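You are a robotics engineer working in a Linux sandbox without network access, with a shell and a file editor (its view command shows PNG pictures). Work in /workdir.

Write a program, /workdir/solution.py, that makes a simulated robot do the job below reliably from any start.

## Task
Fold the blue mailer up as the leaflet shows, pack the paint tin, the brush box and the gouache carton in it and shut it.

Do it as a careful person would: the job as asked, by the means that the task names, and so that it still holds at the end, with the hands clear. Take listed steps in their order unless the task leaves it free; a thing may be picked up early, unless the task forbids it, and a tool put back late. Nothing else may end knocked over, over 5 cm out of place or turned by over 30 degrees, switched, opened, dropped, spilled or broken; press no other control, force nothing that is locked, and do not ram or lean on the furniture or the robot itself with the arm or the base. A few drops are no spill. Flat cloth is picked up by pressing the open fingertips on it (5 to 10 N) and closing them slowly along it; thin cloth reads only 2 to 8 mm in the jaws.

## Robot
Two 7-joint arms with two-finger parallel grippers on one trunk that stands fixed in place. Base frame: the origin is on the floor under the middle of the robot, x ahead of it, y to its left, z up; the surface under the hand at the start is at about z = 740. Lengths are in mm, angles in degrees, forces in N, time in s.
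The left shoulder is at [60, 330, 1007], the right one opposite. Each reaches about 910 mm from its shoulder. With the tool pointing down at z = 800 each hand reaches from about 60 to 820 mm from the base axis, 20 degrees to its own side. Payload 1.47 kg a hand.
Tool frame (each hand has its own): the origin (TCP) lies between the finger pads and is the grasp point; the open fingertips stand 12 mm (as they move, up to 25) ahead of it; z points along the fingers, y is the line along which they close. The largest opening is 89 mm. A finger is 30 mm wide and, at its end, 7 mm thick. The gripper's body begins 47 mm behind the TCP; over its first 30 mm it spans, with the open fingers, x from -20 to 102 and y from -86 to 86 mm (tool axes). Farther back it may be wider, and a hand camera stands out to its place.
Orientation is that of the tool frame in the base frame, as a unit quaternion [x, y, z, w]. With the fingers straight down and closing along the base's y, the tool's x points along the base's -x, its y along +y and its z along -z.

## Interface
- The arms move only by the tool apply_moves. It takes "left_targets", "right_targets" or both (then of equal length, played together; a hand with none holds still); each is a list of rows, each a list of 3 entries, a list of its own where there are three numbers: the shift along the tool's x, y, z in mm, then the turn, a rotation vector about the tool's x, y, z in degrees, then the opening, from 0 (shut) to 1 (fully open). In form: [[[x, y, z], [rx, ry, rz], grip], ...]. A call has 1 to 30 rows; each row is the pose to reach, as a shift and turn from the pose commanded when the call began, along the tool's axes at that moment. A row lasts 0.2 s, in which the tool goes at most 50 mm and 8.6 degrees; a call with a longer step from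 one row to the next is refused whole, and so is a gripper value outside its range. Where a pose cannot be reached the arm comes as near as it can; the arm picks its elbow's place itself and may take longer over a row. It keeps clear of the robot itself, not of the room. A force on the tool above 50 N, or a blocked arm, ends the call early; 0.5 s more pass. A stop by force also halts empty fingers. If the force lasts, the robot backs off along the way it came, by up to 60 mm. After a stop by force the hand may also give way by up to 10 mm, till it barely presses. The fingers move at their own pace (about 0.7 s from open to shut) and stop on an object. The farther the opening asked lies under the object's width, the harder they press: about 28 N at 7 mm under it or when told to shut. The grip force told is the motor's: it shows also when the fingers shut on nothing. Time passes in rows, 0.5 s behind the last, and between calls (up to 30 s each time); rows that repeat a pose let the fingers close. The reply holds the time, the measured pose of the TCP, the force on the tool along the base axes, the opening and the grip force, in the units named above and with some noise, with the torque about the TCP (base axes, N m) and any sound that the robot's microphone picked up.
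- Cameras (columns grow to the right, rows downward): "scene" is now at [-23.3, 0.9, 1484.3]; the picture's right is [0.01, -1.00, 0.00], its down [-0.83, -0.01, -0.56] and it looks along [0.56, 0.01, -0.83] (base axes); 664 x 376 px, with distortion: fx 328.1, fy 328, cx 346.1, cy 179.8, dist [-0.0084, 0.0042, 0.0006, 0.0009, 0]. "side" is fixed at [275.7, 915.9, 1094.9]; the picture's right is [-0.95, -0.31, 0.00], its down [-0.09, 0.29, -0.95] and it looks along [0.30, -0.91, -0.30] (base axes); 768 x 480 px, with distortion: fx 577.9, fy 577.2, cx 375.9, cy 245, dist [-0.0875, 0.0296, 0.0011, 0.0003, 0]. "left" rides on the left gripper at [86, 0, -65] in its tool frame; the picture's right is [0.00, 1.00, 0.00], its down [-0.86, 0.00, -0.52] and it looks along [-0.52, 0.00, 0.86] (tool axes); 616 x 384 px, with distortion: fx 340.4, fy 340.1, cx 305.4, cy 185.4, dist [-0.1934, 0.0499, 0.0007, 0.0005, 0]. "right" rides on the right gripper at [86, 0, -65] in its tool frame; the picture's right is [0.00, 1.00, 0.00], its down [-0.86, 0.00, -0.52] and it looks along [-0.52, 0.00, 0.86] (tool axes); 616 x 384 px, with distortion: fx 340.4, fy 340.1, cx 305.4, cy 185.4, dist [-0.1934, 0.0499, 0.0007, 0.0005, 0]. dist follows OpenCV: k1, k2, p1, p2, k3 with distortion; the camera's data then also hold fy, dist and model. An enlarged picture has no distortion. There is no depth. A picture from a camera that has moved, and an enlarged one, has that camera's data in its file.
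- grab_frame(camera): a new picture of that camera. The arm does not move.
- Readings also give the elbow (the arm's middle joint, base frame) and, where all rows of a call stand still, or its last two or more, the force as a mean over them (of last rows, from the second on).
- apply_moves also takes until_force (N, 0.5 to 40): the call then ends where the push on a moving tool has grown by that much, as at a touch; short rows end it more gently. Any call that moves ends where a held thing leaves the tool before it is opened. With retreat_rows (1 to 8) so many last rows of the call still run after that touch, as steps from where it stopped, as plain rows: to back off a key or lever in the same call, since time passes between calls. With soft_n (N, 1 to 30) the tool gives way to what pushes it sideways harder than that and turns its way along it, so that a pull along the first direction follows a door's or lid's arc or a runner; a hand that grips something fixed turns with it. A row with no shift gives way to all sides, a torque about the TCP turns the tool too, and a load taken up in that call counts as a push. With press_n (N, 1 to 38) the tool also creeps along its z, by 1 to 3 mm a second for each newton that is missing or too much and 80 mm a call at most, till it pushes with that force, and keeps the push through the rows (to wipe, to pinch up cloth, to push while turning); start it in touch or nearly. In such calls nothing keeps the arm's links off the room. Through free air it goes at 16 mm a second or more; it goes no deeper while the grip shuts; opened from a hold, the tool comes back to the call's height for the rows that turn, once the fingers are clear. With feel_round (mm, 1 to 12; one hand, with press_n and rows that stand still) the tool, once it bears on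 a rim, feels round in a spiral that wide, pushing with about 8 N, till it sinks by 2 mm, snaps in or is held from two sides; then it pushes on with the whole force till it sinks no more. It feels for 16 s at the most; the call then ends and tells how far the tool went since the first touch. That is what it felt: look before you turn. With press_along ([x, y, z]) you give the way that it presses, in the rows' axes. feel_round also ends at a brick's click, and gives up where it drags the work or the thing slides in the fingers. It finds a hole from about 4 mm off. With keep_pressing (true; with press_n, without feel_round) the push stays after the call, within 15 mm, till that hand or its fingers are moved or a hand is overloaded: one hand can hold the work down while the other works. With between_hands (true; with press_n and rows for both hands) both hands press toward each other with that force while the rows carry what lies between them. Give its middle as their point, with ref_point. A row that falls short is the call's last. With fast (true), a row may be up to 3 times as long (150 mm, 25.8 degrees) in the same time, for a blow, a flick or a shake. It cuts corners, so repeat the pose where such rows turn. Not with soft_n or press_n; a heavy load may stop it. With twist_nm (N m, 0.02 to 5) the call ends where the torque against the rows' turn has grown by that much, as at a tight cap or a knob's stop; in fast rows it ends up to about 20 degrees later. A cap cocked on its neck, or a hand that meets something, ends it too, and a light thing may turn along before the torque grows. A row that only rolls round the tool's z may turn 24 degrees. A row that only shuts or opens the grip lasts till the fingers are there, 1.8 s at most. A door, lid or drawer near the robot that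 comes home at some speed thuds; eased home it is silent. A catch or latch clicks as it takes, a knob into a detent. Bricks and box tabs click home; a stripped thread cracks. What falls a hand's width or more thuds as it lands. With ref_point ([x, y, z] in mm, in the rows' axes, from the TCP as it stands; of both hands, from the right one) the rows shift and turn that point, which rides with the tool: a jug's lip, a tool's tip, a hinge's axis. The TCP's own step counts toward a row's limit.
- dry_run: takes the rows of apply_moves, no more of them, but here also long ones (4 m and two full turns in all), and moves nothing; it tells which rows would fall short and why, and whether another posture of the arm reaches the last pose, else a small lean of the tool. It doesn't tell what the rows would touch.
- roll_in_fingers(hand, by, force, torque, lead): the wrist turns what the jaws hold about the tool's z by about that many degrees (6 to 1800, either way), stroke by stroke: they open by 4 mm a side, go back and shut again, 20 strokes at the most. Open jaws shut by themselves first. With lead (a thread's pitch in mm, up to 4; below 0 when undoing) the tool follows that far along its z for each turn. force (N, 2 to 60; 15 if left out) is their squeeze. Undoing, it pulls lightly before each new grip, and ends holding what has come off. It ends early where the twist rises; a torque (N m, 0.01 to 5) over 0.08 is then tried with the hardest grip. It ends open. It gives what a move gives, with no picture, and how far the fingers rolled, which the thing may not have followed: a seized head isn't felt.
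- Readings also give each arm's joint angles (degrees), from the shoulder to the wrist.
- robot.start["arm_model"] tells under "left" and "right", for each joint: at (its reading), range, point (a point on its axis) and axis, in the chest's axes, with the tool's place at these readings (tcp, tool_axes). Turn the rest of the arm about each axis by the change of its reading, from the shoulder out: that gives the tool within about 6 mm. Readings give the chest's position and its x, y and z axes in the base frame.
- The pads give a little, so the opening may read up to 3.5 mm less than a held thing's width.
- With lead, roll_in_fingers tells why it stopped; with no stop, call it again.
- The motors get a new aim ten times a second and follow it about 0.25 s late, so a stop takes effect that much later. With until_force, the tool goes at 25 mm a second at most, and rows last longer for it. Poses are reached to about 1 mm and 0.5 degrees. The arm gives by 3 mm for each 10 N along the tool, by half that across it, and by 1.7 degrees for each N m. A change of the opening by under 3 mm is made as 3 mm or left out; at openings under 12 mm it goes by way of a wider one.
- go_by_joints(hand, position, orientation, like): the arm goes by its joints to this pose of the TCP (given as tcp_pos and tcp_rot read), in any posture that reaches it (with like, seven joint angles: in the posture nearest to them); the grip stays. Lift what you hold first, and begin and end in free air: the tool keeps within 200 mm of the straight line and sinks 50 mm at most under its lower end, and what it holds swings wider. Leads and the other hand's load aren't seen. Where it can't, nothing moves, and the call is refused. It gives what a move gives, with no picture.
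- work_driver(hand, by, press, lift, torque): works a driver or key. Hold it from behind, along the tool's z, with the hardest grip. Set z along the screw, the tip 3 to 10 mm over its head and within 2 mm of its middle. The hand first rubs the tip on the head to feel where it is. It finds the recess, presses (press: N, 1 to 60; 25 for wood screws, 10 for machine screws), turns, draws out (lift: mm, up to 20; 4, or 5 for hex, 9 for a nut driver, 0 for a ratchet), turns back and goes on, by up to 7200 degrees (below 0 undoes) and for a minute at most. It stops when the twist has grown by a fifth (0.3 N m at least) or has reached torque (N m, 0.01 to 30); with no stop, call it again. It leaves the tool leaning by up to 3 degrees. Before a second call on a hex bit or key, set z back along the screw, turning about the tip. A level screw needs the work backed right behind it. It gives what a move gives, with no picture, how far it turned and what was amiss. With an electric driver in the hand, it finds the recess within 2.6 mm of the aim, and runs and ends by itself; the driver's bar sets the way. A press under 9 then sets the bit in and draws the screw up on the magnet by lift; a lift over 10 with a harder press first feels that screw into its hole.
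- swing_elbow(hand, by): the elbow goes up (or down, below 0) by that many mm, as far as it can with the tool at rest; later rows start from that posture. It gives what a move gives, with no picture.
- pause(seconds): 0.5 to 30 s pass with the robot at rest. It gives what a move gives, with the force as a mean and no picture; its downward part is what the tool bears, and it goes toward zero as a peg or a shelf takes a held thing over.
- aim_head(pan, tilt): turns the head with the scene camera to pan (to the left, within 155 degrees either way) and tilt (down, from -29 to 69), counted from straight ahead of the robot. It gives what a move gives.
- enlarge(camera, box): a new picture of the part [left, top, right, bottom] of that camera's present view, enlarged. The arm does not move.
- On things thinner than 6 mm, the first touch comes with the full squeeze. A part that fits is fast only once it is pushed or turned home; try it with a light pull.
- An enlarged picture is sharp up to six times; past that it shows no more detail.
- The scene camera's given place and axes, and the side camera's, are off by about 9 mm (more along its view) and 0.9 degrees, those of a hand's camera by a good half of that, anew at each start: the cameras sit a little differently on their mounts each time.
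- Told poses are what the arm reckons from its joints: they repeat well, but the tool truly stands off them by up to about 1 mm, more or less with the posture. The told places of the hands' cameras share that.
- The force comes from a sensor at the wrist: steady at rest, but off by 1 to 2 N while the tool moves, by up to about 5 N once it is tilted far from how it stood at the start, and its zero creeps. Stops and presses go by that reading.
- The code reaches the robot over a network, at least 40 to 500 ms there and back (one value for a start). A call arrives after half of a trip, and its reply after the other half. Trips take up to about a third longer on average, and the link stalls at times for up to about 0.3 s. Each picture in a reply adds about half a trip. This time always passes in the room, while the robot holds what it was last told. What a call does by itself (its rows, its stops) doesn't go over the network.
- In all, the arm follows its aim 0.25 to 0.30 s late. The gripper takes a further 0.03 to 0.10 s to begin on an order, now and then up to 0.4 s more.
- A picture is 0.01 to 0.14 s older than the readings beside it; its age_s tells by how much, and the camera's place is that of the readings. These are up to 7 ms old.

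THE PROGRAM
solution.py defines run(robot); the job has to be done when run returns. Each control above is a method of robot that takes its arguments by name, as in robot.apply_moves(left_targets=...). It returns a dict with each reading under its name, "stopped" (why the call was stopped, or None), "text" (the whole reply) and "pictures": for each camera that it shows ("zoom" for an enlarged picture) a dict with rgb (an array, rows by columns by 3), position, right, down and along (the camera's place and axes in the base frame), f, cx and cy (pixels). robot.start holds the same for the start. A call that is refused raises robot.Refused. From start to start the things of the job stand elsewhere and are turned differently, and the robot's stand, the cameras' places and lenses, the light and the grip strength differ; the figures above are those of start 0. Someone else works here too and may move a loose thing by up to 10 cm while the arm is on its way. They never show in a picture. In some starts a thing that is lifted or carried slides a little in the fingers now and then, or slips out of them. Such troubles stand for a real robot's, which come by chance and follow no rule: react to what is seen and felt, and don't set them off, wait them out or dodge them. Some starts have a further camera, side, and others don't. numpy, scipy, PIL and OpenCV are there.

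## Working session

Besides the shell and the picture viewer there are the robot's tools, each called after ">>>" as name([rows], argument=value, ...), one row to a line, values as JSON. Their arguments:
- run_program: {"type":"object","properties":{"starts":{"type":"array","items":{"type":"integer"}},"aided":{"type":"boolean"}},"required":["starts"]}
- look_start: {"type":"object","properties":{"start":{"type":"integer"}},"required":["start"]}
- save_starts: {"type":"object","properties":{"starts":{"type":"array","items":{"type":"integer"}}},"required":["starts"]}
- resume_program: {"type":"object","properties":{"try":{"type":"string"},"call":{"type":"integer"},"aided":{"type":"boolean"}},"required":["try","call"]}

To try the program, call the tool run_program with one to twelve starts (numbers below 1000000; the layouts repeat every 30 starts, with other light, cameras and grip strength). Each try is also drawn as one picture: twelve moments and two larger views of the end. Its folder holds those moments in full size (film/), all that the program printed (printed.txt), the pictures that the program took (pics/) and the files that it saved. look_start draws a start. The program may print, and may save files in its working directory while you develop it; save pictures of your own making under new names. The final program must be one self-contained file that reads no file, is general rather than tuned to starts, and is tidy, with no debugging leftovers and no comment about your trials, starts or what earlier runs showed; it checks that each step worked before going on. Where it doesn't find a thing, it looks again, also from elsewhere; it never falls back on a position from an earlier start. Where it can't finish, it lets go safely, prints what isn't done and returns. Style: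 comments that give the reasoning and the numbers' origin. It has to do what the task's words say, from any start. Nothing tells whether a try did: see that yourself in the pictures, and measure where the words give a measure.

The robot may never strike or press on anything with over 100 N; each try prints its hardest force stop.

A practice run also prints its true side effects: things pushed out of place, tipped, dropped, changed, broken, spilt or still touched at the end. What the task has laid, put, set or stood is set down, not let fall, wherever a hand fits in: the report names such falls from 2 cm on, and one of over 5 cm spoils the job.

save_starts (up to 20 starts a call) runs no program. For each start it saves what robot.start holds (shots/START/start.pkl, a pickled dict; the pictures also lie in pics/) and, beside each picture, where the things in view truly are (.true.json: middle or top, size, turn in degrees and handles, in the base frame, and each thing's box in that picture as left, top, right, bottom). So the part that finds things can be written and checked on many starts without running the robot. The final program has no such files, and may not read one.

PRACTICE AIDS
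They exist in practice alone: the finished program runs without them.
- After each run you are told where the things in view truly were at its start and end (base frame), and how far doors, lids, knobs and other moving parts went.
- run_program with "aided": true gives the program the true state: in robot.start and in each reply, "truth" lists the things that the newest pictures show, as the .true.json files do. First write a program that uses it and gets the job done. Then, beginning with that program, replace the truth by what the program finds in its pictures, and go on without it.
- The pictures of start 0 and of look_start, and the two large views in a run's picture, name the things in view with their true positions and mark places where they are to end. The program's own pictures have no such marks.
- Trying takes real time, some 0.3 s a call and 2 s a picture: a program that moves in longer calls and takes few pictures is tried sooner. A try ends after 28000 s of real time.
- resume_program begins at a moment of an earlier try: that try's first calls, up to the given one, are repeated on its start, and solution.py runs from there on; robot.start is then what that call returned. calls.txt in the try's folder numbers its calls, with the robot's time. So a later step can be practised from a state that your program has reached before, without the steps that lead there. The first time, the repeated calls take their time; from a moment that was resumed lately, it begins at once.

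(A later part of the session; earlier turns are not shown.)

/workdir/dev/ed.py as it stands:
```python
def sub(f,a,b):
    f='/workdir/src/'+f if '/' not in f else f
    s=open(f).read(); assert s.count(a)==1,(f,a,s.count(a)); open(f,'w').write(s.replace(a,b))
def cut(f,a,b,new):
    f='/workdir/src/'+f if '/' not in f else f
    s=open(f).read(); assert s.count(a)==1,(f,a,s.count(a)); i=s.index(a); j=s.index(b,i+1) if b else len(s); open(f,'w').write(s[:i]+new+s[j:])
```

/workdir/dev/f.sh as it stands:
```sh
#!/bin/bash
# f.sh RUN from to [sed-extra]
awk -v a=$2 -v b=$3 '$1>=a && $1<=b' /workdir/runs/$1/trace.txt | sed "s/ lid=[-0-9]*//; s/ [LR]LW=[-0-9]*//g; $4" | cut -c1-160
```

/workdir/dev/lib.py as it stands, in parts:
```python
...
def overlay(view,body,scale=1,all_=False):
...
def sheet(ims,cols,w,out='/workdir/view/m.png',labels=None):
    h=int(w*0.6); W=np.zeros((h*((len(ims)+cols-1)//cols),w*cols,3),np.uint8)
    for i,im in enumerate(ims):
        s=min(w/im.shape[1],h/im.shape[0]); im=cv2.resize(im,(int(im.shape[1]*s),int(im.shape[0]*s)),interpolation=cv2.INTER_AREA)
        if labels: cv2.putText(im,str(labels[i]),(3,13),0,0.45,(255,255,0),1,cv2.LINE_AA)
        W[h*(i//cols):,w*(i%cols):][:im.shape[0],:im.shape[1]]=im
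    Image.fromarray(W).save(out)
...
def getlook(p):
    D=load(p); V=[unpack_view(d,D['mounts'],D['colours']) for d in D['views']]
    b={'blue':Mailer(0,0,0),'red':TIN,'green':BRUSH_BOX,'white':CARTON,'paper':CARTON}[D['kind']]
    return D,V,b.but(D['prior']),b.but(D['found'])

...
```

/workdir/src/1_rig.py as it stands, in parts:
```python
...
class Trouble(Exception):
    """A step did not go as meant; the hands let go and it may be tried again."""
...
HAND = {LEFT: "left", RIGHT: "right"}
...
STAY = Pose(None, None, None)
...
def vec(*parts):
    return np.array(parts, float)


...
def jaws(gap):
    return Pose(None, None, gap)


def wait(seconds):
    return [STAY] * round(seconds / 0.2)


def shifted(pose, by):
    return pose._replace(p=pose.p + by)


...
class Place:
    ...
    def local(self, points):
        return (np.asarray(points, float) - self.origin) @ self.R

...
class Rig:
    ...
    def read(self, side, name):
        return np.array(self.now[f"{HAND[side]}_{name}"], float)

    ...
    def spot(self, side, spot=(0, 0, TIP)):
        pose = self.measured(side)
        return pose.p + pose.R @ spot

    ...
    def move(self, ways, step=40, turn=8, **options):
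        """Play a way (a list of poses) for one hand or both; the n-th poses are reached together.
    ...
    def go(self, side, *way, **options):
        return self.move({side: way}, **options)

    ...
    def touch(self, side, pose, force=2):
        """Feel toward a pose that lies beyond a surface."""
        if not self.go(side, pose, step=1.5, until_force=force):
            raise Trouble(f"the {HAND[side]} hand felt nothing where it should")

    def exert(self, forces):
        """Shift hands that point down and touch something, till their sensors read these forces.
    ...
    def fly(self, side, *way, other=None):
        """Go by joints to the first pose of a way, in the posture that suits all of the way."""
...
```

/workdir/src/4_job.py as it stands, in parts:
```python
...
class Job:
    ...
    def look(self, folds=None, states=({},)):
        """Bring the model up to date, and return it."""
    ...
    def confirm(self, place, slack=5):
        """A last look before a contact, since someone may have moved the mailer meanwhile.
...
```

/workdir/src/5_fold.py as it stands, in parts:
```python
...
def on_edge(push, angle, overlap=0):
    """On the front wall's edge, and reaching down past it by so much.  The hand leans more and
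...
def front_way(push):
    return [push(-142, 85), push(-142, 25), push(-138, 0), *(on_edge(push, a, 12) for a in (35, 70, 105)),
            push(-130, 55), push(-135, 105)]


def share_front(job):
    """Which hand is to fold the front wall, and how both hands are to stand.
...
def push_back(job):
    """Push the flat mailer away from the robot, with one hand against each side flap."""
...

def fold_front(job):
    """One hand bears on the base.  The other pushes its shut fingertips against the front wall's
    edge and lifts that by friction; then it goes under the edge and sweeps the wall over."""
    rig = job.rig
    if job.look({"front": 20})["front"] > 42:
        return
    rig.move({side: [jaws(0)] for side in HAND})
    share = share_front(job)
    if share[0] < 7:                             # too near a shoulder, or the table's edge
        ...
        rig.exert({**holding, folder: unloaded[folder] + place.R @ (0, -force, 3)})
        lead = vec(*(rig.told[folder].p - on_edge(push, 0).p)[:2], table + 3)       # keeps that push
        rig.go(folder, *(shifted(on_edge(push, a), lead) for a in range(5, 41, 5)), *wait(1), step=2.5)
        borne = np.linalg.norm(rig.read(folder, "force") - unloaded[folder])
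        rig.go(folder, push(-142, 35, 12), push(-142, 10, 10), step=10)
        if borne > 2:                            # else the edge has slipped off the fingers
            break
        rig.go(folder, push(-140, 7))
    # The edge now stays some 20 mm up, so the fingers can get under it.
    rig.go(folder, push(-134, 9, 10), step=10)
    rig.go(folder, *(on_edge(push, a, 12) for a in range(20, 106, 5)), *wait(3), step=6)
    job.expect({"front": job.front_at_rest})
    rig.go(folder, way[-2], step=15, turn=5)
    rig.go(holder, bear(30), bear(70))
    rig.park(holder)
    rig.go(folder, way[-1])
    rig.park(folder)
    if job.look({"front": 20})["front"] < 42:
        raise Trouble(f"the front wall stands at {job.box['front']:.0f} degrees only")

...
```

```bash
cd /workdir; for r in 089_start50 089_start58; do n=$(grep -m1 STOP runs/$r/log.txt | awk '{print $2}'); grep -m1 STOP runs/$r/log.txt | cut -c1-70; dev/f.sh $r $((n-3)) $n; done; dev/f.sh 096_start71 63 65;  dev/f.sh 096_start71 88 90; grep -l "passed its limit" runs/0[789]*/log.txt; for r in runs/096_*; do awk '/FW=4[0-9]/{print; exit}' $r/trace.txt | cut -c1-110; done
```

```text
   STOP 37 stopped in row 2 (left hand): the force on the tool passed 
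34 apply 52s |l -41,31,4 F1,7,28 g0 |r -45,-137,0 F-2,-17,1 g0 |  @-1,-1,1 0
35 apply 54s |l -41,31,4 F0,7,28 g0 |r -45,-137,0 F3,-19,4 g0 |  @-1,-1,1 0
36 apply 55s |l -41,31,4 F1,7,28 g0 |r -45,-137,0 F-1,-21,2 g0 |  @-1,-1,1 0
37 apply 56s |l -41,31,5 F-0,0,3 g0 |r -45,-135,1 F-0,0,1 g0 |  @-1,7,1 0
   STOP 36 stopped in row 4 (left hand): the force on the tool passed 
33 apply 53s |l -41,30,3 F-1,6,29 g0 |r -44,-137,0 F1,-6,2 g0 |  @-0,-0,1 0
34 apply 55s |l -41,30,3 F-0,6,28 g0 |r -44,-136,0 F-2,-12,2 g0 |  @-0,-0,1 0
35 apply 56s |l -41,30,3 F-1,6,28 g0 |r -45,-136,0 F5,-16,6 g0 |  @-0,-0,1 0
36 apply 58s |l -42,32,5 F1,-0,4 g0 |r -43,-133,1 F-0,1,-0 g0 |  @-0,5,1 0
63 apply 108s |l -44,-144,1 F-1,-2,0 g0 |r -51,29,3 F1,9,20 g1 | FW=19 @-4,-4,1 0
64 apply 110s |l -44,-144,1 F-1,-2,0 g0 |r -51,29,3 F3,9,22 g1 | FW=19 @-4,-4,1 0
65 apply 111s |l -45,-142,0 F-0,0,0 g0 |r -52,28,5 F1,-2,3 g1 | FW=20 @-5,1,1 0
88 apply 152s |l -45,-144,1 F0,-0,-0 g0 |r -53,30,4 F-3,9,20 g0 | FW=19 @-3,-4,1 -0
89 apply 153s |l -45,-145,1 F-0,-0,-0 g0 |r -53,30,4 F3,9,23 g0 | FW=19 @-3,-4,1 -0
90 apply 156s |l -44,-140,0 F-0,0,-0 g0 |r -53,28,5 F-0,-1,2 g0 | FW=20 @-4,1,1 1
runs/079_start24/log.txt
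runs/079_start6/log.txt
runs/080_start24/log.txt
runs/081_start1/log.txt
runs/082_start11/log.txt
runs/084_start0/log.txt
runs/084_start11/log.txt
runs/086_start24/log.txt
runs/089_start50/log.txt
runs/089_start58/log.txt
runs/096_start71/log.txt
51 apply 96s |l -44,-117,46 F2,-12,6 g0 |r -53,29,5 F1,8,22 g0 | FW=43 @-3,0,1 -0
48 apply 88s |l -44,-121,46 F2,-11,5 g0 |r -49,21,3 F1,9,27 g0 | FW=44 @-4,-5,1 -0
38 apply 70s |l -41,29,4 F0,10,28 g0 |r -45,-114,50 F6,-14,9 g0 | FW=48 @0,-2,1 -1
39 apply 66s |l 51,33,4 F1,10,26 g0 |r 45,-116,48 F-2,-11,7 g0 | FW=46 @-1,-3,1 0
39 apply 80s |l 50,32,3 F-0,10,28 g0 |r 45,-114,49 F-0,-11,6 g0 | FW=46 @1,-0,1 -0
38 apply 75s |l 51,32,4 F-1,9,27 g0 |r 44,-115,48 F0,-12,8 g0 | FW=46 @0,-1,1 -0
38 apply 66s |l -41,29,4 F0,10,27 g0 |r -45,-114,50 F1,-12,8 g0 | FW=48 @-0,-3,1 -0
39 apply 65s |l 50,33,4 F-1,9,27 g0 |r 45,-114,49 F-1,-12,8 g0 | FW=47 @-1,-1,1 -1
42 apply 71s |l -45,-115,46 F1,-12,6 g0 |r -54,29,3 F4,7,22 g0 | FW=43 @-3,2,1 1
38 apply 69s |l 45,27,3 F-1,9,28 g0 |r 45,-115,48 F0,-13,7 g0 | FW=46 @1,-1,1 -1
40 apply 73s |l 45,27,3 F-0,10,27 g0 |r 45,-116,47 F-0,-12,7 g0 | FW=45 @1,-2,1 -0
37 apply 64s |l -44,-119,46 F4,-15,9 g0 |r -53,29,4 F0,9,23 g0 | FW=43 @-3,-4,1 -0
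```

```bash
cd /workdir; export OMP_NUM_THREADS=1; python3 - <<'E'
exec(open('dev/ed.py').read())
cut('5_fold.py','def fold_front(job):','''    # The edge now stays some''','''def lift_edge(rig, place, folder, push, unloaded):
    """Push shut fingertips against the flat front wall's edge, and lift that by friction.

    The edge takes 3.5 N to lift and friction is 0.45, so the push has to be 8 N and is better
    twice that.  But it must not pass what the other hand holds, by its own pull and through the
    table's friction (0.42): the sheet would jerk away under it.
    """
    holder = -folder
    rig.touch(folder, push(-138, -15))
    table = place.local(rig.spot(folder))[2]
    for pull in (0, 10):
        rig.exert({holder: unloaded[holder] + place.R @ (0, pull, 29)})
    held = (rig.read(holder, "force") - unloaded[holder]) @ place.R @ (0, 1, 0.42)
    for share in (0.9, 1, 0.85, 1):
        rig.go(folder, push(-136, table - 1), push(-127, table - 1), STAY, STAY, step=2.5)
        rig.exert({folder: unloaded[folder] + place.R @ (0, -share * held, 3)})
        lead = vec(*(rig.told[folder].p - on_edge(push, 0).p)[:2], table + 3)       # keeps that push
        rig.go(folder, *(shifted(on_edge(push, a), lead) for a in range(5, 41, 5)), *wait(1), step=2.5)
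        borne = np.linalg.norm(rig.read(folder, "force") - unloaded[folder])
        rig.go(folder, push(-142, 35, 12), push(-142, 7, 10), step=10)
        if borne > 2:                            # else the edge has slipped off the fingers
            return
    raise Trouble("the front wall's edge does not come up")


def fold_front(job):
    """One hand bears on the base.  The other lifts the front wall's edge, which then stays some
    20 mm up, takes it from lower down and sweeps the wall over."""
    rig = job.rig
    if job.look({"front": 20})["front"] > 42:
        return
    rig.move({side: [jaws(0)] for side in HAND})
    share = share_front(job)
    if share[0] < 7:                             # too near a shoulder, or the table's edge
        push_back(job)
        share = share_front(job)
    if share[0] < -10:
        raise Trouble("the mailer lies out of reach")
    _, folder, push, bear, swept = share
    holder, place, flat = -folder, job.box.place, job.box["front"] < 14

    way = front_way(push)
    rig.fly(folder, *way)
    rig.go(folder, way[1])
    rig.fly(holder, bear(70), bear(3), other=swept)
    rig.go(holder, bear(25))
    job.confirm(place)
    rig.move({holder: [bear(10), STAY, STAY], folder: [push(-138, 7)]})
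    unloaded = {side: rig.read(side, "force") for side in HAND}
    rig.touch(holder, bear(-12))
    if flat:
        lift_edge(rig, place, folder, push, unloaded)
    rig.exert({holder: unloaded[holder] + place.R @ (0, 4, 17)})       # the sweep takes only 5 N
''')
sub('5_fold.py','''    # The edge now stays some 20 mm up, so the fingers can get under it.
    rig.go(folder, push(-134, 9, 10), step=10)
    rig.go(folder, *(on_edge(push, a, 12) for a in range(20, 106, 5)), *wait(3), step=6)
''','''    rig.go(folder, push(-134, 7, 10), *(on_edge(push, a, 12) for a in range(25, 106, 5)), *wait(3), step=6)
''')
E
for r in 61:131 65:120 69:140; do grep "fit ${r#*:} " runs/096_start${r%:*}/log.txt; done; python3 - <<'E'
exec(open('/workdir/dev/lib.py').read())
ims=[]
for s,n in ((61,131),(65,120),(69,140)):
    D,V,p,f=getlook(f'runs/096_start{s}/look_{n}.pkl'); ims.append(overlay(V[0],f,2,True))
sheet(ims[:2],2,750)
E
```

```text
   fit 131 s0.95 c779 (477,300,-112) e(0,-3,-0)t2 RFE=80/81 RBE=54/81
   fit 131 s0.95 c779 (477,300,-112) e(0,-3,-0)t2 RFE=80/81 RBE=54/81
   fit 120 s0.93 c813 (479,300,-112) e(3,-1,-0)t2 RFE=80/81 RBE=55/83
   fit 120 s0.93 c813 (479,300,-112) e(3,-1,-0)t2 RFE=80/81 RBE=55/83
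   fit 140 s0.96 c791 (476,300,-112) e(1,0,0)t1 LBE=91/80 RFE=80/81 RBE=55/82
   fit 140 s0.96 c792 (477,300,-112) e(2,0,-0)t1 LBE=91/80 RFE=80/81 RBE=55/82
```

View /workdir/view/m.png

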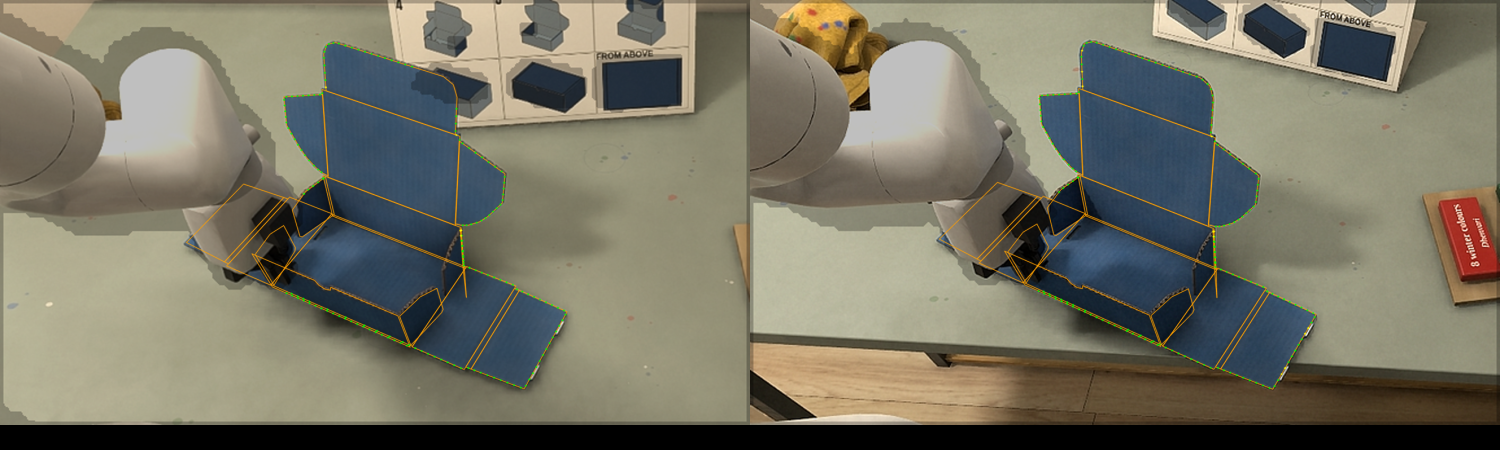

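```bash
cd /workdir; ls; wc -l src/*; cat dev/mk.sh; cat src/1_rig.py
```

```text
__pycache__
dev
pics
runs
shots
solution.py
src
start0
view
   477 src/1_rig.py
   150 src/2_bodies.py
   378 src/3_sight.py
   279 src/4_job.py
   407 src/5_fold.py
   437 src/6_pack.py
  2128 total
#!/bin/bash
# mk.sh                      pure program
# mk.sh dev "PY" [state]     with hook; PY = extra python; state = runs/X/state_K.pkl
cd /workdir
cat src/[0-9]_*.py > solution.py
if [ $# -gt 0 ]; then cat dev/hook.py >> solution.py
  if [ -n "$3" ]; then python3 - "$3" >> solution.py <<'P'
import sys,base64,re,zlib,pickle
b=open(sys.argv[1],'rb').read(); S=zlib.decompress(b)
print("FIRST=%s; STATE=%r"%(re.search(r'state_(\d+)',sys.argv[1]).group(1),base64.b64encode(zlib.compress(S,9)).decode()))
print('resume at call',pickle.loads(S)['n'],file=sys.stderr)
P
  fi
  if [ -f "$2" ]; then cat "$2" >> solution.py; else echo -e "$2" >> solution.py; fi
fi
python3 -m py_compile solution.py
"""Fold a die-cut mailer, pack three goods in it and shut it, with two arms.

The mailer weighs under a newton and its creases are far stiffer than its grip on the table, so
one hand always holds it while the other folds.  Folded card springs back: a crease keeps about
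0.63 of (fold - 8 degrees) after some seconds, so every panel is folded well past its place.

A jointed model of the mailer is fitted to the pictures before and after each step.  The fit says
where to go and whether the step worked; a step that did not is tried again.

Lengths are in mm, angles in degrees, forces in N.
"""
import itertools
import math
import re
from collections import namedtuple
from contextlib import suppress
from functools import partial

import cv2
import numpy as np
from scipy.spatial.transform import Rotation
from scipy.stats import theilslopes


class Trouble(Exception):
    """A step did not go as meant; the hands let go and it may be tried again."""


class Refusal(Trouble):
    """The robot refused a call, and nothing has moved."""


# ---------------------------------------------------------------------------------- geometry

TABLE = 740.0
UP = np.array([0.0, 0.0, 1.0])
DOWN = -UP
LEFT, RIGHT = -1, 1                  # a side is also the sign of the mailer's u on that side
HAND = {LEFT: "left", RIGHT: "right"}

FULL = 88.8                          # the largest opening, as it reads
TIP = 24.0                           # shut fingertips stand this far ahead of the TCP
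PAD = 6.3                            # a fingertip's thickness
PAD_HALF = 15.0                      # and half its width
HAND_CAMERA = (86, 0, -65)           # its place in the tool's frame

# A pose of a hand: the TCP, the tool's axes as columns, the opening.  None leaves a part as it is.
Pose = namedtuple("Pose", "p R gap")
STAY = Pose(None, None, None)


def sin(angle):
    return math.sin(math.radians(angle))


def cos(angle):
    return math.cos(math.radians(angle))


def vec(*parts):
    return np.array(parts, float)


def unit(v):
    return np.asarray(v, float) / np.linalg.norm(v)


def turned(axis, angle):
    return Rotation.from_rotvec(unit(axis) * math.radians(angle)).as_matrix()


def turn_of(R):
    """The rotation vector of R, in degrees."""
    return np.degrees(Rotation.from_matrix(R).as_rotvec())


def first(items):
    return items[0]


def wrap(angle, period=360):
    return (angle + period / 2) % period - period / 2


def tip_ahead(gap):
    """How far the fingertips stand ahead of the TCP: they swing on links 55 mm long."""
    return math.sqrt(55 ** 2 - (gap / 2 - 8.9) ** 2) - 30


def jaws(gap):
    return Pose(None, None, gap)


def wait(seconds):
    return [STAY] * round(seconds / 0.2)


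def shifted(pose, by):
    return pose._replace(p=pose.p + by)


def drawn_back(pose, by):
    return shifted(pose, -by * pose.R[:, 2])


def steps_between(a, b, step, turn):
    """How many rows it takes from pose a to pose b."""
    swing = np.linalg.norm(turn_of(a.R.T @ b.R))
    return max(1, math.ceil(max(np.linalg.norm(b.p - a.p) / step, swing / turn) - 1e-6))


def between(a, b, count):
    """Poses on the straight way from a (left out) to b, all with b's opening."""
    swing = Rotation.from_matrix(a.R.T @ b.R).as_rotvec()
    return [Pose(a.p + (b.p - a.p) * t, a.R @ Rotation.from_rotvec(swing * t).as_matrix(), b.gap)
            for t in np.arange(1, count + 1) / count]


class Place:
    """A frame on the table.  For the mailer, u runs to its right, v to its back and w up."""

    def __init__(self, x, y, yaw):
        self.x, self.y, self.yaw = float(x), float(y), float(yaw)
        self.origin = vec(x, y, TABLE)
        self.R = turned(UP, yaw)

    def world(self, points):
        return self.origin + np.asarray(points, float) @ self.R.T

    def local(self, points):
        return (np.asarray(points, float) - self.origin) @ self.R

    def pose(self, at, z, x, gap=None, spot=(0, 0, TIP)):
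        """The hand with its z and x axes along these, and the given spot of the tool at a point."""
        z = unit(z)
        x = unit(x - z * (z @ x))
        R = self.R @ np.column_stack([x, np.cross(z, x), z])
        return Pose(self.world(at) - R @ spot, R, gap)

    def apart(self, other):
        """The distance and the turn to another place."""
        return vec(math.hypot(other.x - self.x, other.y - self.y), abs(wrap(other.yaw - self.yaw)))


BASE = Place(0, 0, 0)


# -------------------------------------------------------------------------------------- arms

Plan = namedtuple("Plan", "score postures")

WRIST_LEVER = 200.0      # weighs a radian of turn against mm of shift in the inverse kinematics


class Arm:
    """One arm's kinematics, to choose postures and to foresee where the links will be."""

    def __init__(self, model, chest, chest_axes):
        axes = np.array(chest_axes, float)
        self.at = np.array(model["at"], float)
        self.low, self.high = np.array(model["range"], float).T
        self.points = chest + np.array(model["point"]) @ axes
        self.axes = np.array([unit(a) for a in model["axis"]]) @ axes
        self.tcp = chest + np.array(model["tcp"]) @ axes
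        self.tool = (np.array(model["tool_axes"]) @ axes).T
        # A wall runs along the table's right end.  Till that is seen, the arm's y stays above
        # this bound, which is about where its own shoulder ends.
        self.bound = -445.0

    def forward(self, q):
        """The TCP, the tool's axes, and a point on and the direction of each joint's axis."""
        turns = Rotation.from_rotvec(self.axes * np.radians(q - self.at)[:, None]).as_matrix()
        R, t = np.eye(3), np.zeros(3)
        points, axes = np.empty((7, 3)), np.empty((7, 3))
        for i, turn in enumerate(turns):
            points[i], axes[i] = R @ self.points[i] + t, R @ self.axes[i]
            t = t + R @ (self.points[i] - turn @ self.points[i])
            R = R @ turn
        return R @ self.tcp + t, R @ self.tool, points, axes

    def reach(self, pose, q, fresh=False):
        """The posture for a pose by least joint motion from q, as the robot does it in rows.

        A fresh search keeps q's swing of the elbow (joint 3) and stays within the joints' ranges.
        """
        for _ in range(50 if fresh else 15):
            p, R, points, axes = self.forward(q)
            error = np.r_[pose.p - p, WRIST_LEVER * np.radians(turn_of(pose.R @ R.T))]
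            if np.linalg.norm(error) < 0.5:
                return q
            J = np.vstack([np.cross(axes, p - points).T, WRIST_LEVER * axes.T])
            if fresh:
                J[:, 2] = 0
            step = np.degrees(J.T @ np.linalg.solve(J @ J.T + 30 * np.eye(6), error))
            q = q + step * min(1, 25 / np.abs(step).max())
            if fresh:
                q = np.clip(np.r_[q[:6], wrap(q[6])], self.low, self.high)
        return None

    def follow(self, q, way):
        """The postures along a way that begins at posture q, or None if it is out of reach."""
        postures = [q]
        for a, b in zip(way, way[1:]):
            for pose in between(a, b, steps_between(a, b, 50, 15)):
                postures.append(self.reach(pose, postures[-1]))
                if postures[-1] is None:
                    return None
        return np.array(postures)

    def rate(self, postures, other=None, gap=0):
        """The room left in the joints, in degrees (20 at best), less a price for odd postures and
        for coming near the wall or the other arm's balls."""
        room = min(np.minimum(postures - self.low, self.high - postures).min(),
                   postures[:, 3].min() - 25)              # a straight elbow has no reach left
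        room = min(room, 8 + room / 3, 20)
        bodies = [self.balls(q, gap) for q in postures]
        apart = 99 if other is None else min(clearance(balls, other) for balls in bodies[::-2])
        swing = np.abs(postures[:, 2]).max()
        return (room - max(0, swing - 15) / 7 - max(0, 15 - apart) / 1.5 - 2 * max(0, 3 - apart)
                - max(0, 5 - min(map(self.wall_room, bodies))))

    def wall_room(self, balls):
        return (balls[:, 1] - balls[:, 3]).min() - self.bound

    def plan(self, way, other=None):
        """The best postures for a way; the score is below zero if there are no good ones."""
        toward = way[0].p - self.points[0]
        heading = math.degrees(math.atan2(toward[1], toward[0])) * self.axes[0][2]
        best, gap = Plan(-99, None), max(pose.gap or 0 for pose in way)
        for swing in (0, 25, -25, 50, -50):
            found = []
            for roll in (0, 90, -90):
                q = self.reach(way[0], vec(heading, 10, swing, 100, roll, 70, 0), fresh=True)
                if q is None or any(np.abs(q - known).max() < 10 for known in found):
                    continue
                found.append(q)
                postures = self.follow(q, way)
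                if postures is not None:
                    best = max(best, Plan(self.rate(postures, other, gap), postures), key=first)
            if best.score > 15 - abs(swing) / 10:
                break
        return best

    def balls(self, q, gap):
        """Balls (x, y, z, radius) that cover the arm and hand; the sizes are off its pictures."""
        p, R, at, axes = self.forward(q)
        bend = at[4] - axes[4] * 342.5 * np.sign(axes[4] @ (at[4] - at[3]))
        links = ((at[0], at[2], 62), (at[3] - 40 * axes[3], at[3] + 40 * axes[3], 62),
                 (at[3], bend, 58), (bend, at[4], 52),
                 (at[4] - 40 * axes[5], at[4] + 40 * axes[5], 52), (at[6] - 110 * R[:, 2], at[6], 46))
        balls = [(*point, radius) for a, b, radius in links
                 for point in np.linspace(a, b, round(np.linalg.norm(b - a) / 40) + 1)]
        hand = [(0, 0, -120, 42), (-36, 0, -100, 28), (*HAND_CAMERA, 25), (55, 0, -85, 22)]
        for s in (-1, 1):
            hand += [(0, 18 * s, -80, 38), (0, (36 + 0.36 * gap) * s, -48, 22),
                     (0, (gap / 2 + 8) * s, -18, 20), (0, (gap / 2 + 2) * s, tip_ahead(gap) - 14, 17)]
        return np.array(balls + [(*(p + R @ ball[:3]), ball[3]) for ball in hand])


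def clearance(balls, others):
    """The least gap between two sets of balls."""
    distance = np.linalg.norm(balls[:, None, :3] - others[None, :, :3], axis=2)
    return (distance - balls[:, None, 3] - others[None, :, 3]).min()


# Where the hands wait: high up, beside the work and out of the head camera's view of it.
PARK = {LEFT: BASE.pose((390, 500, 260), DOWN, vec(1, -1, 0)),
        RIGHT: BASE.pose((400, -320, 280), DOWN, vec(1, 1, 0))}


class Rig:
    """The robot's controls in terms of poses in the base frame."""

    def __init__(self, robot):
        self.robot = robot
        self.now = start = robot.start
        self.arms = {side: Arm(start["arm_model"][hand], np.array(start["chest position"]),
                               start["chest axes"]) for side, hand in HAND.items()}
        self.told = {side: self.measured(side) for side in HAND}
        self.holds = {}                        # side: the opening under which the thing is lost
        self.clicks = 0
        self.things = list                     # gives a set of balls for each thing to keep off

    def call(self, control, **arguments):
        try:
            reply = getattr(self.robot, control)(**arguments)
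        except self.robot.Refused as refusal:
            raise Refusal(f"{control} was refused: {refusal}") from None
        self.now = {**self.now, **reply}       # a reply with only a picture has no readings
        self.clicks += sum(line.count("click") for line in reply["text"].splitlines()
                           if line.startswith("heard"))
        return reply

    def read(self, side, name):
        return np.array(self.now[f"{HAND[side]}_{name}"], float)

    def opening(self, side):
        return float(self.read(side, "opening"))

    def measured(self, side):
        R = Rotation.from_quat(self.read(side, "tcp_rot")).as_matrix()
        return Pose(self.read(side, "tcp_pos"), R, min(self.opening(side), FULL))

    def spot(self, side, spot=(0, 0, TIP)):
        pose = self.measured(side)
        return pose.p + pose.R @ spot

    def balls(self, side):
        return self.arms[side].balls(self.read(side, "joint angles"), self.opening(side))

    def move(self, ways, step=40, turn=8, **options):
        """Play a way (a list of poses) for one hand or both; the n-th poses are reached together.

        step and turn are the mm and degrees per row.  Returns whether until_force ended it.
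        """
        rows = {side: [self.told[side]] for side in ways}
        for i in range(max(map(len, ways.values()))):
            goals = {}
            for side, way in ways.items():
                goal = way[i] if i < len(way) else STAY
                goals[side] = Pose(*(old if new is None else new
                                     for old, new in zip(rows[side][-1], goal)))
            count = max(steps_between(rows[side][-1], goals[side], step, turn) for side in ways)
            for side in ways:
                rows[side] += between(rows[side][-1], goals[side], count)
        for begin in range(1, len(rows[side]), 30):
            stop = self.play({side: rows[side][begin:begin + 30] for side in ways}, options)
            if "as much as was asked" in stop:
                return True
            if "left the tool" in stop:
                # A panel that springs off the fingers is reported like this too.  Nothing that
                # was held is lost (play has seen to that), so go on from the same row.
                row = begin + int(re.search(r"row (\d+)", stop).group(1)) - 1
                return self.move({side: rows[side][row:] or [STAY] for side in ways},
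                                 step, turn, **options)
            if stop:
                raise Trouble(stop)
        return False

    def play(self, batch, options):
        """One call of apply_moves; returns why it stopped, or an empty text."""
        targets = {}
        for side, poses in batch.items():
            p, R, _ = self.told[side]
            targets[HAND[side] + "_targets"] = [
                [(R.T @ (pose.p - p)).tolist(), turn_of(R.T @ pose.R).tolist(), pose.gap / FULL]
                for pose in poses]
        reply = self.call("apply_moves", **targets, **options)
        stop = reply["stopped"] or ""
        short = "hand out of reach" in reply["text"]
        for side, poses in batch.items():
            self.told[side] = poses[-1]
            if stop or short:
                self.told[side] = self.measured(side)._replace(gap=poses[-1].gap)
        if short:
            raise Trouble("a pose was out of reach")
        for side, least in list(self.holds.items()):
            if self.opening(side) < least:
                del self.holds[side]
                raise Trouble(f"the {HAND[side]} hand lost what it held")
        return stop

    def go(self, side, *way, **options):
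        return self.move({side: way}, **options)

    def grip(self, side, what, width, gap=0):
        """Close on a thing of that width; a row of its own lasts till the fingers press."""
        self.go(side, jaws(gap))
        least = width - min(1.6 + width / 10, 3.5)                 # the pads give a little
        if not least < self.opening(side) < width + 3:
            raise Trouble(f"the {HAND[side]} hand did not get {what} "
                          f"(it reads {self.opening(side):.1f} mm)")
        self.holds[side] = least

    def release(self, side, gap):
        self.holds.pop(side, None)
        self.go(side, jaws(gap))

    def touch(self, side, pose, force=2):
        """Feel toward a pose that lies beyond a surface."""
        if not self.go(side, pose, step=1.5, until_force=force):
            raise Trouble(f"the {HAND[side]} hand felt nothing where it should")

    def exert(self, forces):
        """Shift hands that point down and touch something, till their sensors read these forces.

        An arm gives by 0.3 mm a newton along the fingers, and by about 1 mm across them.  When
        stretched it gives more, and 35 mm off its aim it counts as blocked: so it gets 27 at most.
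        """
        for _ in range(6):
            ways = {}
            for side, force in forces.items():
                missing, told = force - self.read(side, "force"), self.told[side]
                at = self.measured(side).p
                lead = told.p - at - np.clip(missing * (0.6, 0.6, 0.3), -6, 6)
                aim = at + lead * min(1, 27 / np.linalg.norm(lead))
                if np.linalg.norm(missing) > 3 and np.linalg.norm(aim - told.p) > 0.7:
                    ways[side] = [told._replace(p=aim), STAY, STAY]
            if not ways:
                return
            self.move(ways, step=3)

    def pause(self, seconds):
        self.call("pause", seconds=seconds)

    def plan(self, side, way, other=None):
        return self.arms[side].plan(way, self.balls(-side) if other is None else other)

    def fly(self, side, *way, other=None):
        """Go by joints to the first pose of a way, in the posture that suits all of the way."""
        plan = self.plan(side, way, other)
        if plan.score < -15:
            raise Trouble(f"the {HAND[side]} arm cannot reach there")
        for route in self.routes(side, plan.postures[0], way[0]):
            for leg, (q, pose) in enumerate(route):
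                try:
                    self.call("go_by_joints", hand=HAND[side], position=pose.p.tolist(),
                              orientation=Rotation.from_matrix(pose.R).as_quat().tolist(), like=q.tolist())
                except Refusal:
                    if leg:                      # the other routes do not begin here
                        raise
                    break
                self.told[side] = pose._replace(gap=self.told[side].gap)
                if self.now["stopped"]:
                    self.told[side] = self.measured(side)._replace(gap=self.told[side].gap)
                    raise Trouble(self.now["stopped"])
            else:
                return
        raise Trouble(f"the {HAND[side]} arm found no way")

    def routes(self, side, goal, pose):
        """The clearest ways by joints to a posture, the short ones first.

        Joints move in step, so the hand swings wide; where that would brush something, the way
        leads over a higher pose above its start or end, or over the parking place, or the joints
        that roll and those that bend take turns.
        """
        arm, gap = self.arms[side], self.opening(side)
        here = self.read(side, "joint angles")
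        obstacles = [balls for balls in self.things() + [self.balls(-side)] if len(balls)]

        def room(q):
            balls = arm.balls(q, gap)
            over_table = (balls[:, 2] - balls[:, 3]).min() - TABLE - 25      # goods are 25 high
            return [over_table, 20 + 3 * arm.wall_room(balls)] + [clearance(balls, thing) for thing in obstacles]

        def above(q, low):
            high = shifted(low, UP * max(TABLE + 300 - low.p[2], 0))
            postures = arm.follow(q, [low, high])
            if postures is None or arm.rate(postures) < -10 or high.p[2] < low.p[2] + 30:
                return []
            return [(postures[-1], high)]

        def halfway(moved):
            q = np.where(moved, goal, here)
            return [(q, Pose(*arm.forward(q)[:2], None))]

        rise, fall = above(here, self.measured(side)), above(goal, pose)
        rolls = np.arange(7) % 2 == 0
        park = [(arm.plan([PARK[side]]).postures[0], PARK[side])]
        wanted = np.minimum(np.minimum(room(here), room(goal)), 20) - 3
        rated = []
        for via in ([], rise, fall, rise + fall, halfway(rolls), halfway(~rolls), park, rise + park + fall):
            route = via + [(goal, pose)]
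            corners = [here] + [q for q, _ in route]
            spare = min((room(q) - wanted).min() for a, b in zip(corners, corners[1:])
                        for q in np.linspace(a, b, int(np.abs(b - a).max() / 6) + 3))
            rated.append((min(spare, 0), route))
        rated.sort(key=first, reverse=True)
        return [route for spare, route in rated if spare > rated[0][0] - 8]

    def parked(self, side):
        return np.linalg.norm(self.told[side].p - PARK[side].p) < 5

    def park(self, side):
        if not self.parked(side):
            self.fly(side, PARK[side])
```

```bash
cd /workdir; cat src/4_job.py
```

```text
# --------------------------------------------------------------------- keeping track of the work

PLACE_SPREAD = dict(x=15, y=15, yaw=6)

# Where the mailer is to lie for a piece of work: the place that suits the arms best, the side of
# the hand that holds it, the points (u, v) that the work comes low over, and a function that
# gives the work's ways at a place, each with the side of its hand.
Station = namedtuple("Station", "wish holder low ways")


class Hold(namedtuple("Hold", "side place facing", defaults=[LEFT])):
    """A hand on the front wall, near its own end of it; facing is its camera's side."""

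    def pose(self, angle=90, r=46, gap=None, lift=0):
        """With the wall folded by that angle, and the fingertips r from its crease."""
        out = vec(0, -cos(angle), sin(angle))
        return self.place.pose(vec(68 * self.side, -HALF_V, MID + lift) + r * out, -out,
                               vec(self.facing, 0, 0), gap)

    def approach(self, angle):
        near = self.pose(angle, 95, 60)
        return [shifted(near, 40 * UP), near, self.pose(angle, 43, 60)]


class Job:
    """What is known of the mailer and the room, and which hand holds the mailer."""

    def __init__(self, robot):
        self.rig = Rig(robot)
        self.eyes = Eyes(self.rig)
        self.box = self.room = self.held = None
        self.locked = set()              # the sides whose walls are locked
        self.places = {}                 # the place chosen for each station
        self.dropped = False             # whether the good in hand slipped out of the fingers
        self.failures = 0                # of the present step

    @property
    def front_at_rest(self):
        """The head camera sees the front wall edge on, so its angle is better known than seen."""
        return 90 if self.locked else 58

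    @property
    def fast(self):
        """The creases that the locked side walls hold square."""
        return {name: 90 for side in self.locked for name in Mailer.CREASES
                if name == "front" or name.startswith(HAND[side]) and "wing" not in name}

    def spread(self, box):
        """What may change between two looks: the place, and folded creases, which creep."""
        return {**PLACE_SPREAD, **{name: 4 for name in Mailer.CREASES if box[name] and name not in self.fast}}

    def expect(self, folds):
        self.box = self.box.but(folds)

    def match(self, box, folds, states):
        """Fit the mailer to a new picture.  It is in one of these states (sets of folds); the
        folds given, each with its spread, are in doubt and are sought widely.

        Returns the fit's merit and the fit.
        """
        view = self.eyes.close_up(np.vstack([box.but(state).outline() for state in states]))
        view.ignore(self.room.lookup(self.room.blue, view.on_table()))
        guess = max((scan(box.but(state), view, folds) for state in states), key=partial(cover, view=view))
        # A far search can latch on to a panel's cut edge, and a near one can fall short.
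        fits = [fit(guess, [view], {**self.spread(guess), **folds}, reaches) for reaches in (NEAR, FAR)]
        return max(((cover(found.body, view) * (1 + found.support / 5), found) for found in fits), key=first)

    def look(self, folds=None, states=({},)):
        """Bring the model up to date, and return it."""
        folds, box = folds or {}, self.box.but(self.fast)
        best = self.match(box, folds, states)
        if best[1].support < 0.7:        # it has been moved, or a panel has been bent
            wide, moved = self.eyes.grab("scene"), box
            for reach, turn in ((200, 60), (40, 10)):
                moved, _ = search(moved, wide, moved["x"] + vec(-reach, reach), moved["y"] + vec(-reach, reach),
                                  moved["yaw"] + np.linspace(-turn, turn, 13))
            best = max(best, self.match(moved, folds, states), key=first)
        if best[1].support < 0.7:
            loose = {name: 12 for name in Mailer.CREASES if name not in self.fast}
            best = max(best, self.match(box.at(best[1].body.place), {**loose, **folds}, states), key=first)
        if best[1].support < 0.62:
            raise Trouble("the mailer does not look as it should")
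        self.box = best[1].body
        return self.box

    def lookouts(self):
        """Wide views of the table, for as long as more are asked for: the head's, and the right
        hand's from above.  After two failures the head's comes last, since it may have misled."""
        order = [None, (450, -200), (470, 100), (650, -100)]
        for target in order if self.failures < 2 else order[1:] + order[:1]:
            if target:
                self.rig.fly(RIGHT, viewpoint(vec(*target, TABLE), -135, 0, 400))
                self.rig.pause(0.5)
            view = self.eyes.grab("right" if target else "scene")
            self.rig.park(RIGHT)
            yield view

    def true_up(self, side, looks, spread, reaches):
        """Use the mailer, a large target of known size, to find how the head's camera and one
        hand's sit on their mounts.  Returns a wide view with that arm out of its parking place.

        A camera's offset shows when its hand turns, and its skew when the hand shifts or leans.
        """
        rig, eyes = self.rig, self.eyes
        views = [eyes.close_up(self.box.outline())]
        for azimuth, lean, aside in looks:
            for distance in (380, 330, 280):
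                pose = viewpoint(self.box.place.world((0, 40, 0)) + (0, aside, 0), azimuth, lean, distance)
                if rig.plan(side, [pose]).score > 0:
                    rig.fly(side, pose)
                    rig.pause(0.5)
                    views.append(eyes.grab(HAND[side]))
                    break
        wide = eyes.grab("scene")
        rig.park(side)
        mounts = {view.camera: eyes.mounts[view.camera] for view in views}
        found = fit(self.box, views, spread, reaches, mounts)
        if found.support < 0.75 or max(found.doubt["x"], found.doubt["y"]) > 2:
            raise Trouble("the cameras disagree about the mailer")
        eyes.mounts.update(mounts)
        self.box = found.body
        return wide

    def confirm(self, place, slack=5):
        """A last look before a contact, since someone may have moved the mailer meanwhile.

        The arms hide much of it by then, so it is enough that half of the rest is where it was.
        """
        _, found = self.match(self.box, {}, ({},))
        if found.support < 0.55 or (found.body.place.apart(place) > (slack, slack / 2)).any():
            raise Trouble("the mailer has been moved")
        self.box = found.body

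    def room_at(self, place, shape):
        """How far points (u, v, w) of the mailer keep from other things and from the robot's
        stand, and its base from the table's edge."""
        points = place.world(shape)
        base = place.world([(u, v, 0) for u in (-HALF_U, HALF_U) for v in (-HALF_V, HALF_V)])
        return min(self.room.lookup(self.room.free, points).min(), points[:, 0].min() - 175,
                   self.room.lookup(self.room.inside, base).min() + 15)

    def shape(self):
        return self.box.place.local(self.box.outline())

    def choose_place(self, station):
        """The place nearest to the wished one with room round it and in the arms' joints."""
        wish, holder, low, ways = station
        shape, arms = np.vstack([self.shape(), at_height(low, 0)]), self.rig.arms
        places = [Place(wish.x + dx, wish.y + dy, wish.yaw + turn) for dx in range(-120, 121, 15)
                  for dy in range(-90, 121, 30) for turn in (-14, -7, 0, 7, 14)]
        costs = [place.apart(wish) @ vec(1, 5) + 15 * max(0, 25 - self.room_at(place, shape)) for place in places]
        best = (np.inf, wish)
        for i in np.argsort(costs)[:25]:
            if costs[i] < best[0]:
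                hold = Hold(holder, places[i])
                holding = arms[holder].plan(hold.approach(68) + [hold.pose()])
                if holding.postures is None:
                    continue
                balls = arms[holder].balls(holding.postures[-1], 0)
                scores = [holding.score] + [arms[side].plan(way, None if side == holder else balls).score
                                            for side, way in ways(places[i])]
                best = min(best, (costs[i] + 15 * max(0, 8 - min(scores)), places[i]), key=first)
        return best[1]

    def path(self, goal):
        """Places on the way to a goal, bent aside so that the mailer brushes nothing."""
        here, shape = self.box.place, self.shape()
        start = vec(here.x, here.y, here.yaw)
        change = vec(goal.x - here.x, goal.y - here.y, wrap(goal.yaw - here.yaw))

        def places(bend):
            return [Place(*(start + change * t + 4 * t * (1 - t) * vec(*bend)))
                    for t in np.linspace(0, 1, 13)]

        def cost(bend):
            tight = [max(0, 20 - self.room_at(place, shape)) for place in places(bend)]
            return np.linalg.norm(bend) + 10 * sum(tight)

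        return places(min(itertools.product((0, -30, -60, -90), (0, -40, 40, 80), (0, -15, 15)), key=cost))

    def carrying(self, hold):
        """The way of a hand that slides the mailer to its place, with the front a little raised."""
        angle = min(self.front_at_rest + 20, 90)
        return [hold._replace(place=place).pose(angle, 49) for place in self.path(hold.place)] + [hold.pose()]

    def taking(self, hold):
        """The way of a hand to the front wall, and on with it."""
        here = hold._replace(place=self.box.place)
        return here.approach(min(self.front_at_rest + 13, 90)) + self.carrying(hold)

    def hold(self, station):
        """Have the mailer at a station, held by its upright front wall."""
        if station.wish not in self.places:
            self.places[station.wish] = self.choose_place(station)
        rig, hold = self.rig, Hold(station.holder, self.places[station.wish])
        if self.held and self.held.side != hold.side:
            # The mailer changes hands where the new one is to hold it, if the old one gets there.
            side, bring = self.held.side, self.held._replace(place=hold.place)
            postures = rig.arms[side].follow(rig.read(side, "joint angles"), self.carrying(bring))
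            if postures is not None and rig.arms[side].rate(postures) > 0:
                self.carry(bring)
            self.leave_wall()
        if self.held:
            if self.held != hold:
                self.carry(hold)
            return
        self.look()
        if rig.plan(hold.side, self.taking(hold)).score < 0:       # then the other hand brings it
            self.take_wall(max((Hold(-hold.side, hold.place, facing) for facing in HAND),
                               key=lambda other: rig.plan(other.side, self.taking(other)).score))
            self.leave_wall()
            self.look()
        self.take_wall(hold)

    def settle(self, station, folds=None, states=({},)):
        """Look at the mailer, and bring it back to its station if it has been moved off it."""
        shift, turn = self.look(folds, states).place.apart(self.places[station.wish])
        if shift > 20 or turn > 4:
            self.hold(station)
            self.leave_wall()
            self.look(folds)
        return self.box

    def take_wall(self, hold):
        rig, side, place = self.rig, hold.side, self.box.place
        way = self.taking(hold)
        rig.park(-side)
        rig.fly(side, *way)
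        rig.go(side, way[1])
        self.confirm(place)
        rig.go(side, way[2], STAY, step=20)
        rig.grip(side, "the front wall", CARD)
        self.carry(hold)

    def carry(self, hold):
        self.rig.park(-hold.side)
        way = self.carrying(hold)
        self.held = None
        self.rig.go(hold.side, *way, step=25, turn=6)
        self.held = hold
        self.box = self.box.at(hold.place).but({"front": 90})
        self.confirm(hold.place, 12)             # it may have shifted a little in the fingers

    def leave_wall(self):
        """Ease the wall back to where it rests, so that it does not flick the mailer, and let go."""
        hold, self.held = self.held, None
        above, near, on = hold.approach(min(self.front_at_rest + 13, 90))
        self.rig.go(hold.side, on._replace(gap=None), turn=6)
        self.rig.release(hold.side, 60)
        self.rig.go(hold.side, near, above)
        self.expect({"front": self.front_at_rest})
        self.rig.park(hold.side)

    def let_go(self):
        """After trouble: open the hands, draw them back along their fingers, and park them."""
        rig = self.rig

        def withdraw(side):
            if self.held and self.held.side == side and side in rig.holds:
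                self.leave_wall()
            elif rig.spot(side)[2] < TABLE + 220 and not rig.parked(side):
                empty = rig.opening(side) < 1.2
                rig.release(side, 0 if empty else min(rig.opening(side) + 25, FULL))
                rig.go(side, drawn_back(rig.told[side], 70), step=20)

        def rise(side):
            if rig.spot(side)[2] < TABLE + 220 and not rig.parked(side):
                rig.go(side, shifted(rig.told[side], 40 * UP), step=20)

        holder = self.held.side if self.held else LEFT
        for side, action in (*itertools.product((-holder, holder), (withdraw, rise)),
                             (-holder, rig.park), (holder, rig.park)):
            try:
                action(side)
            except Trouble as trouble:
                print(f"While letting go: {trouble}")
        self.held = None
```

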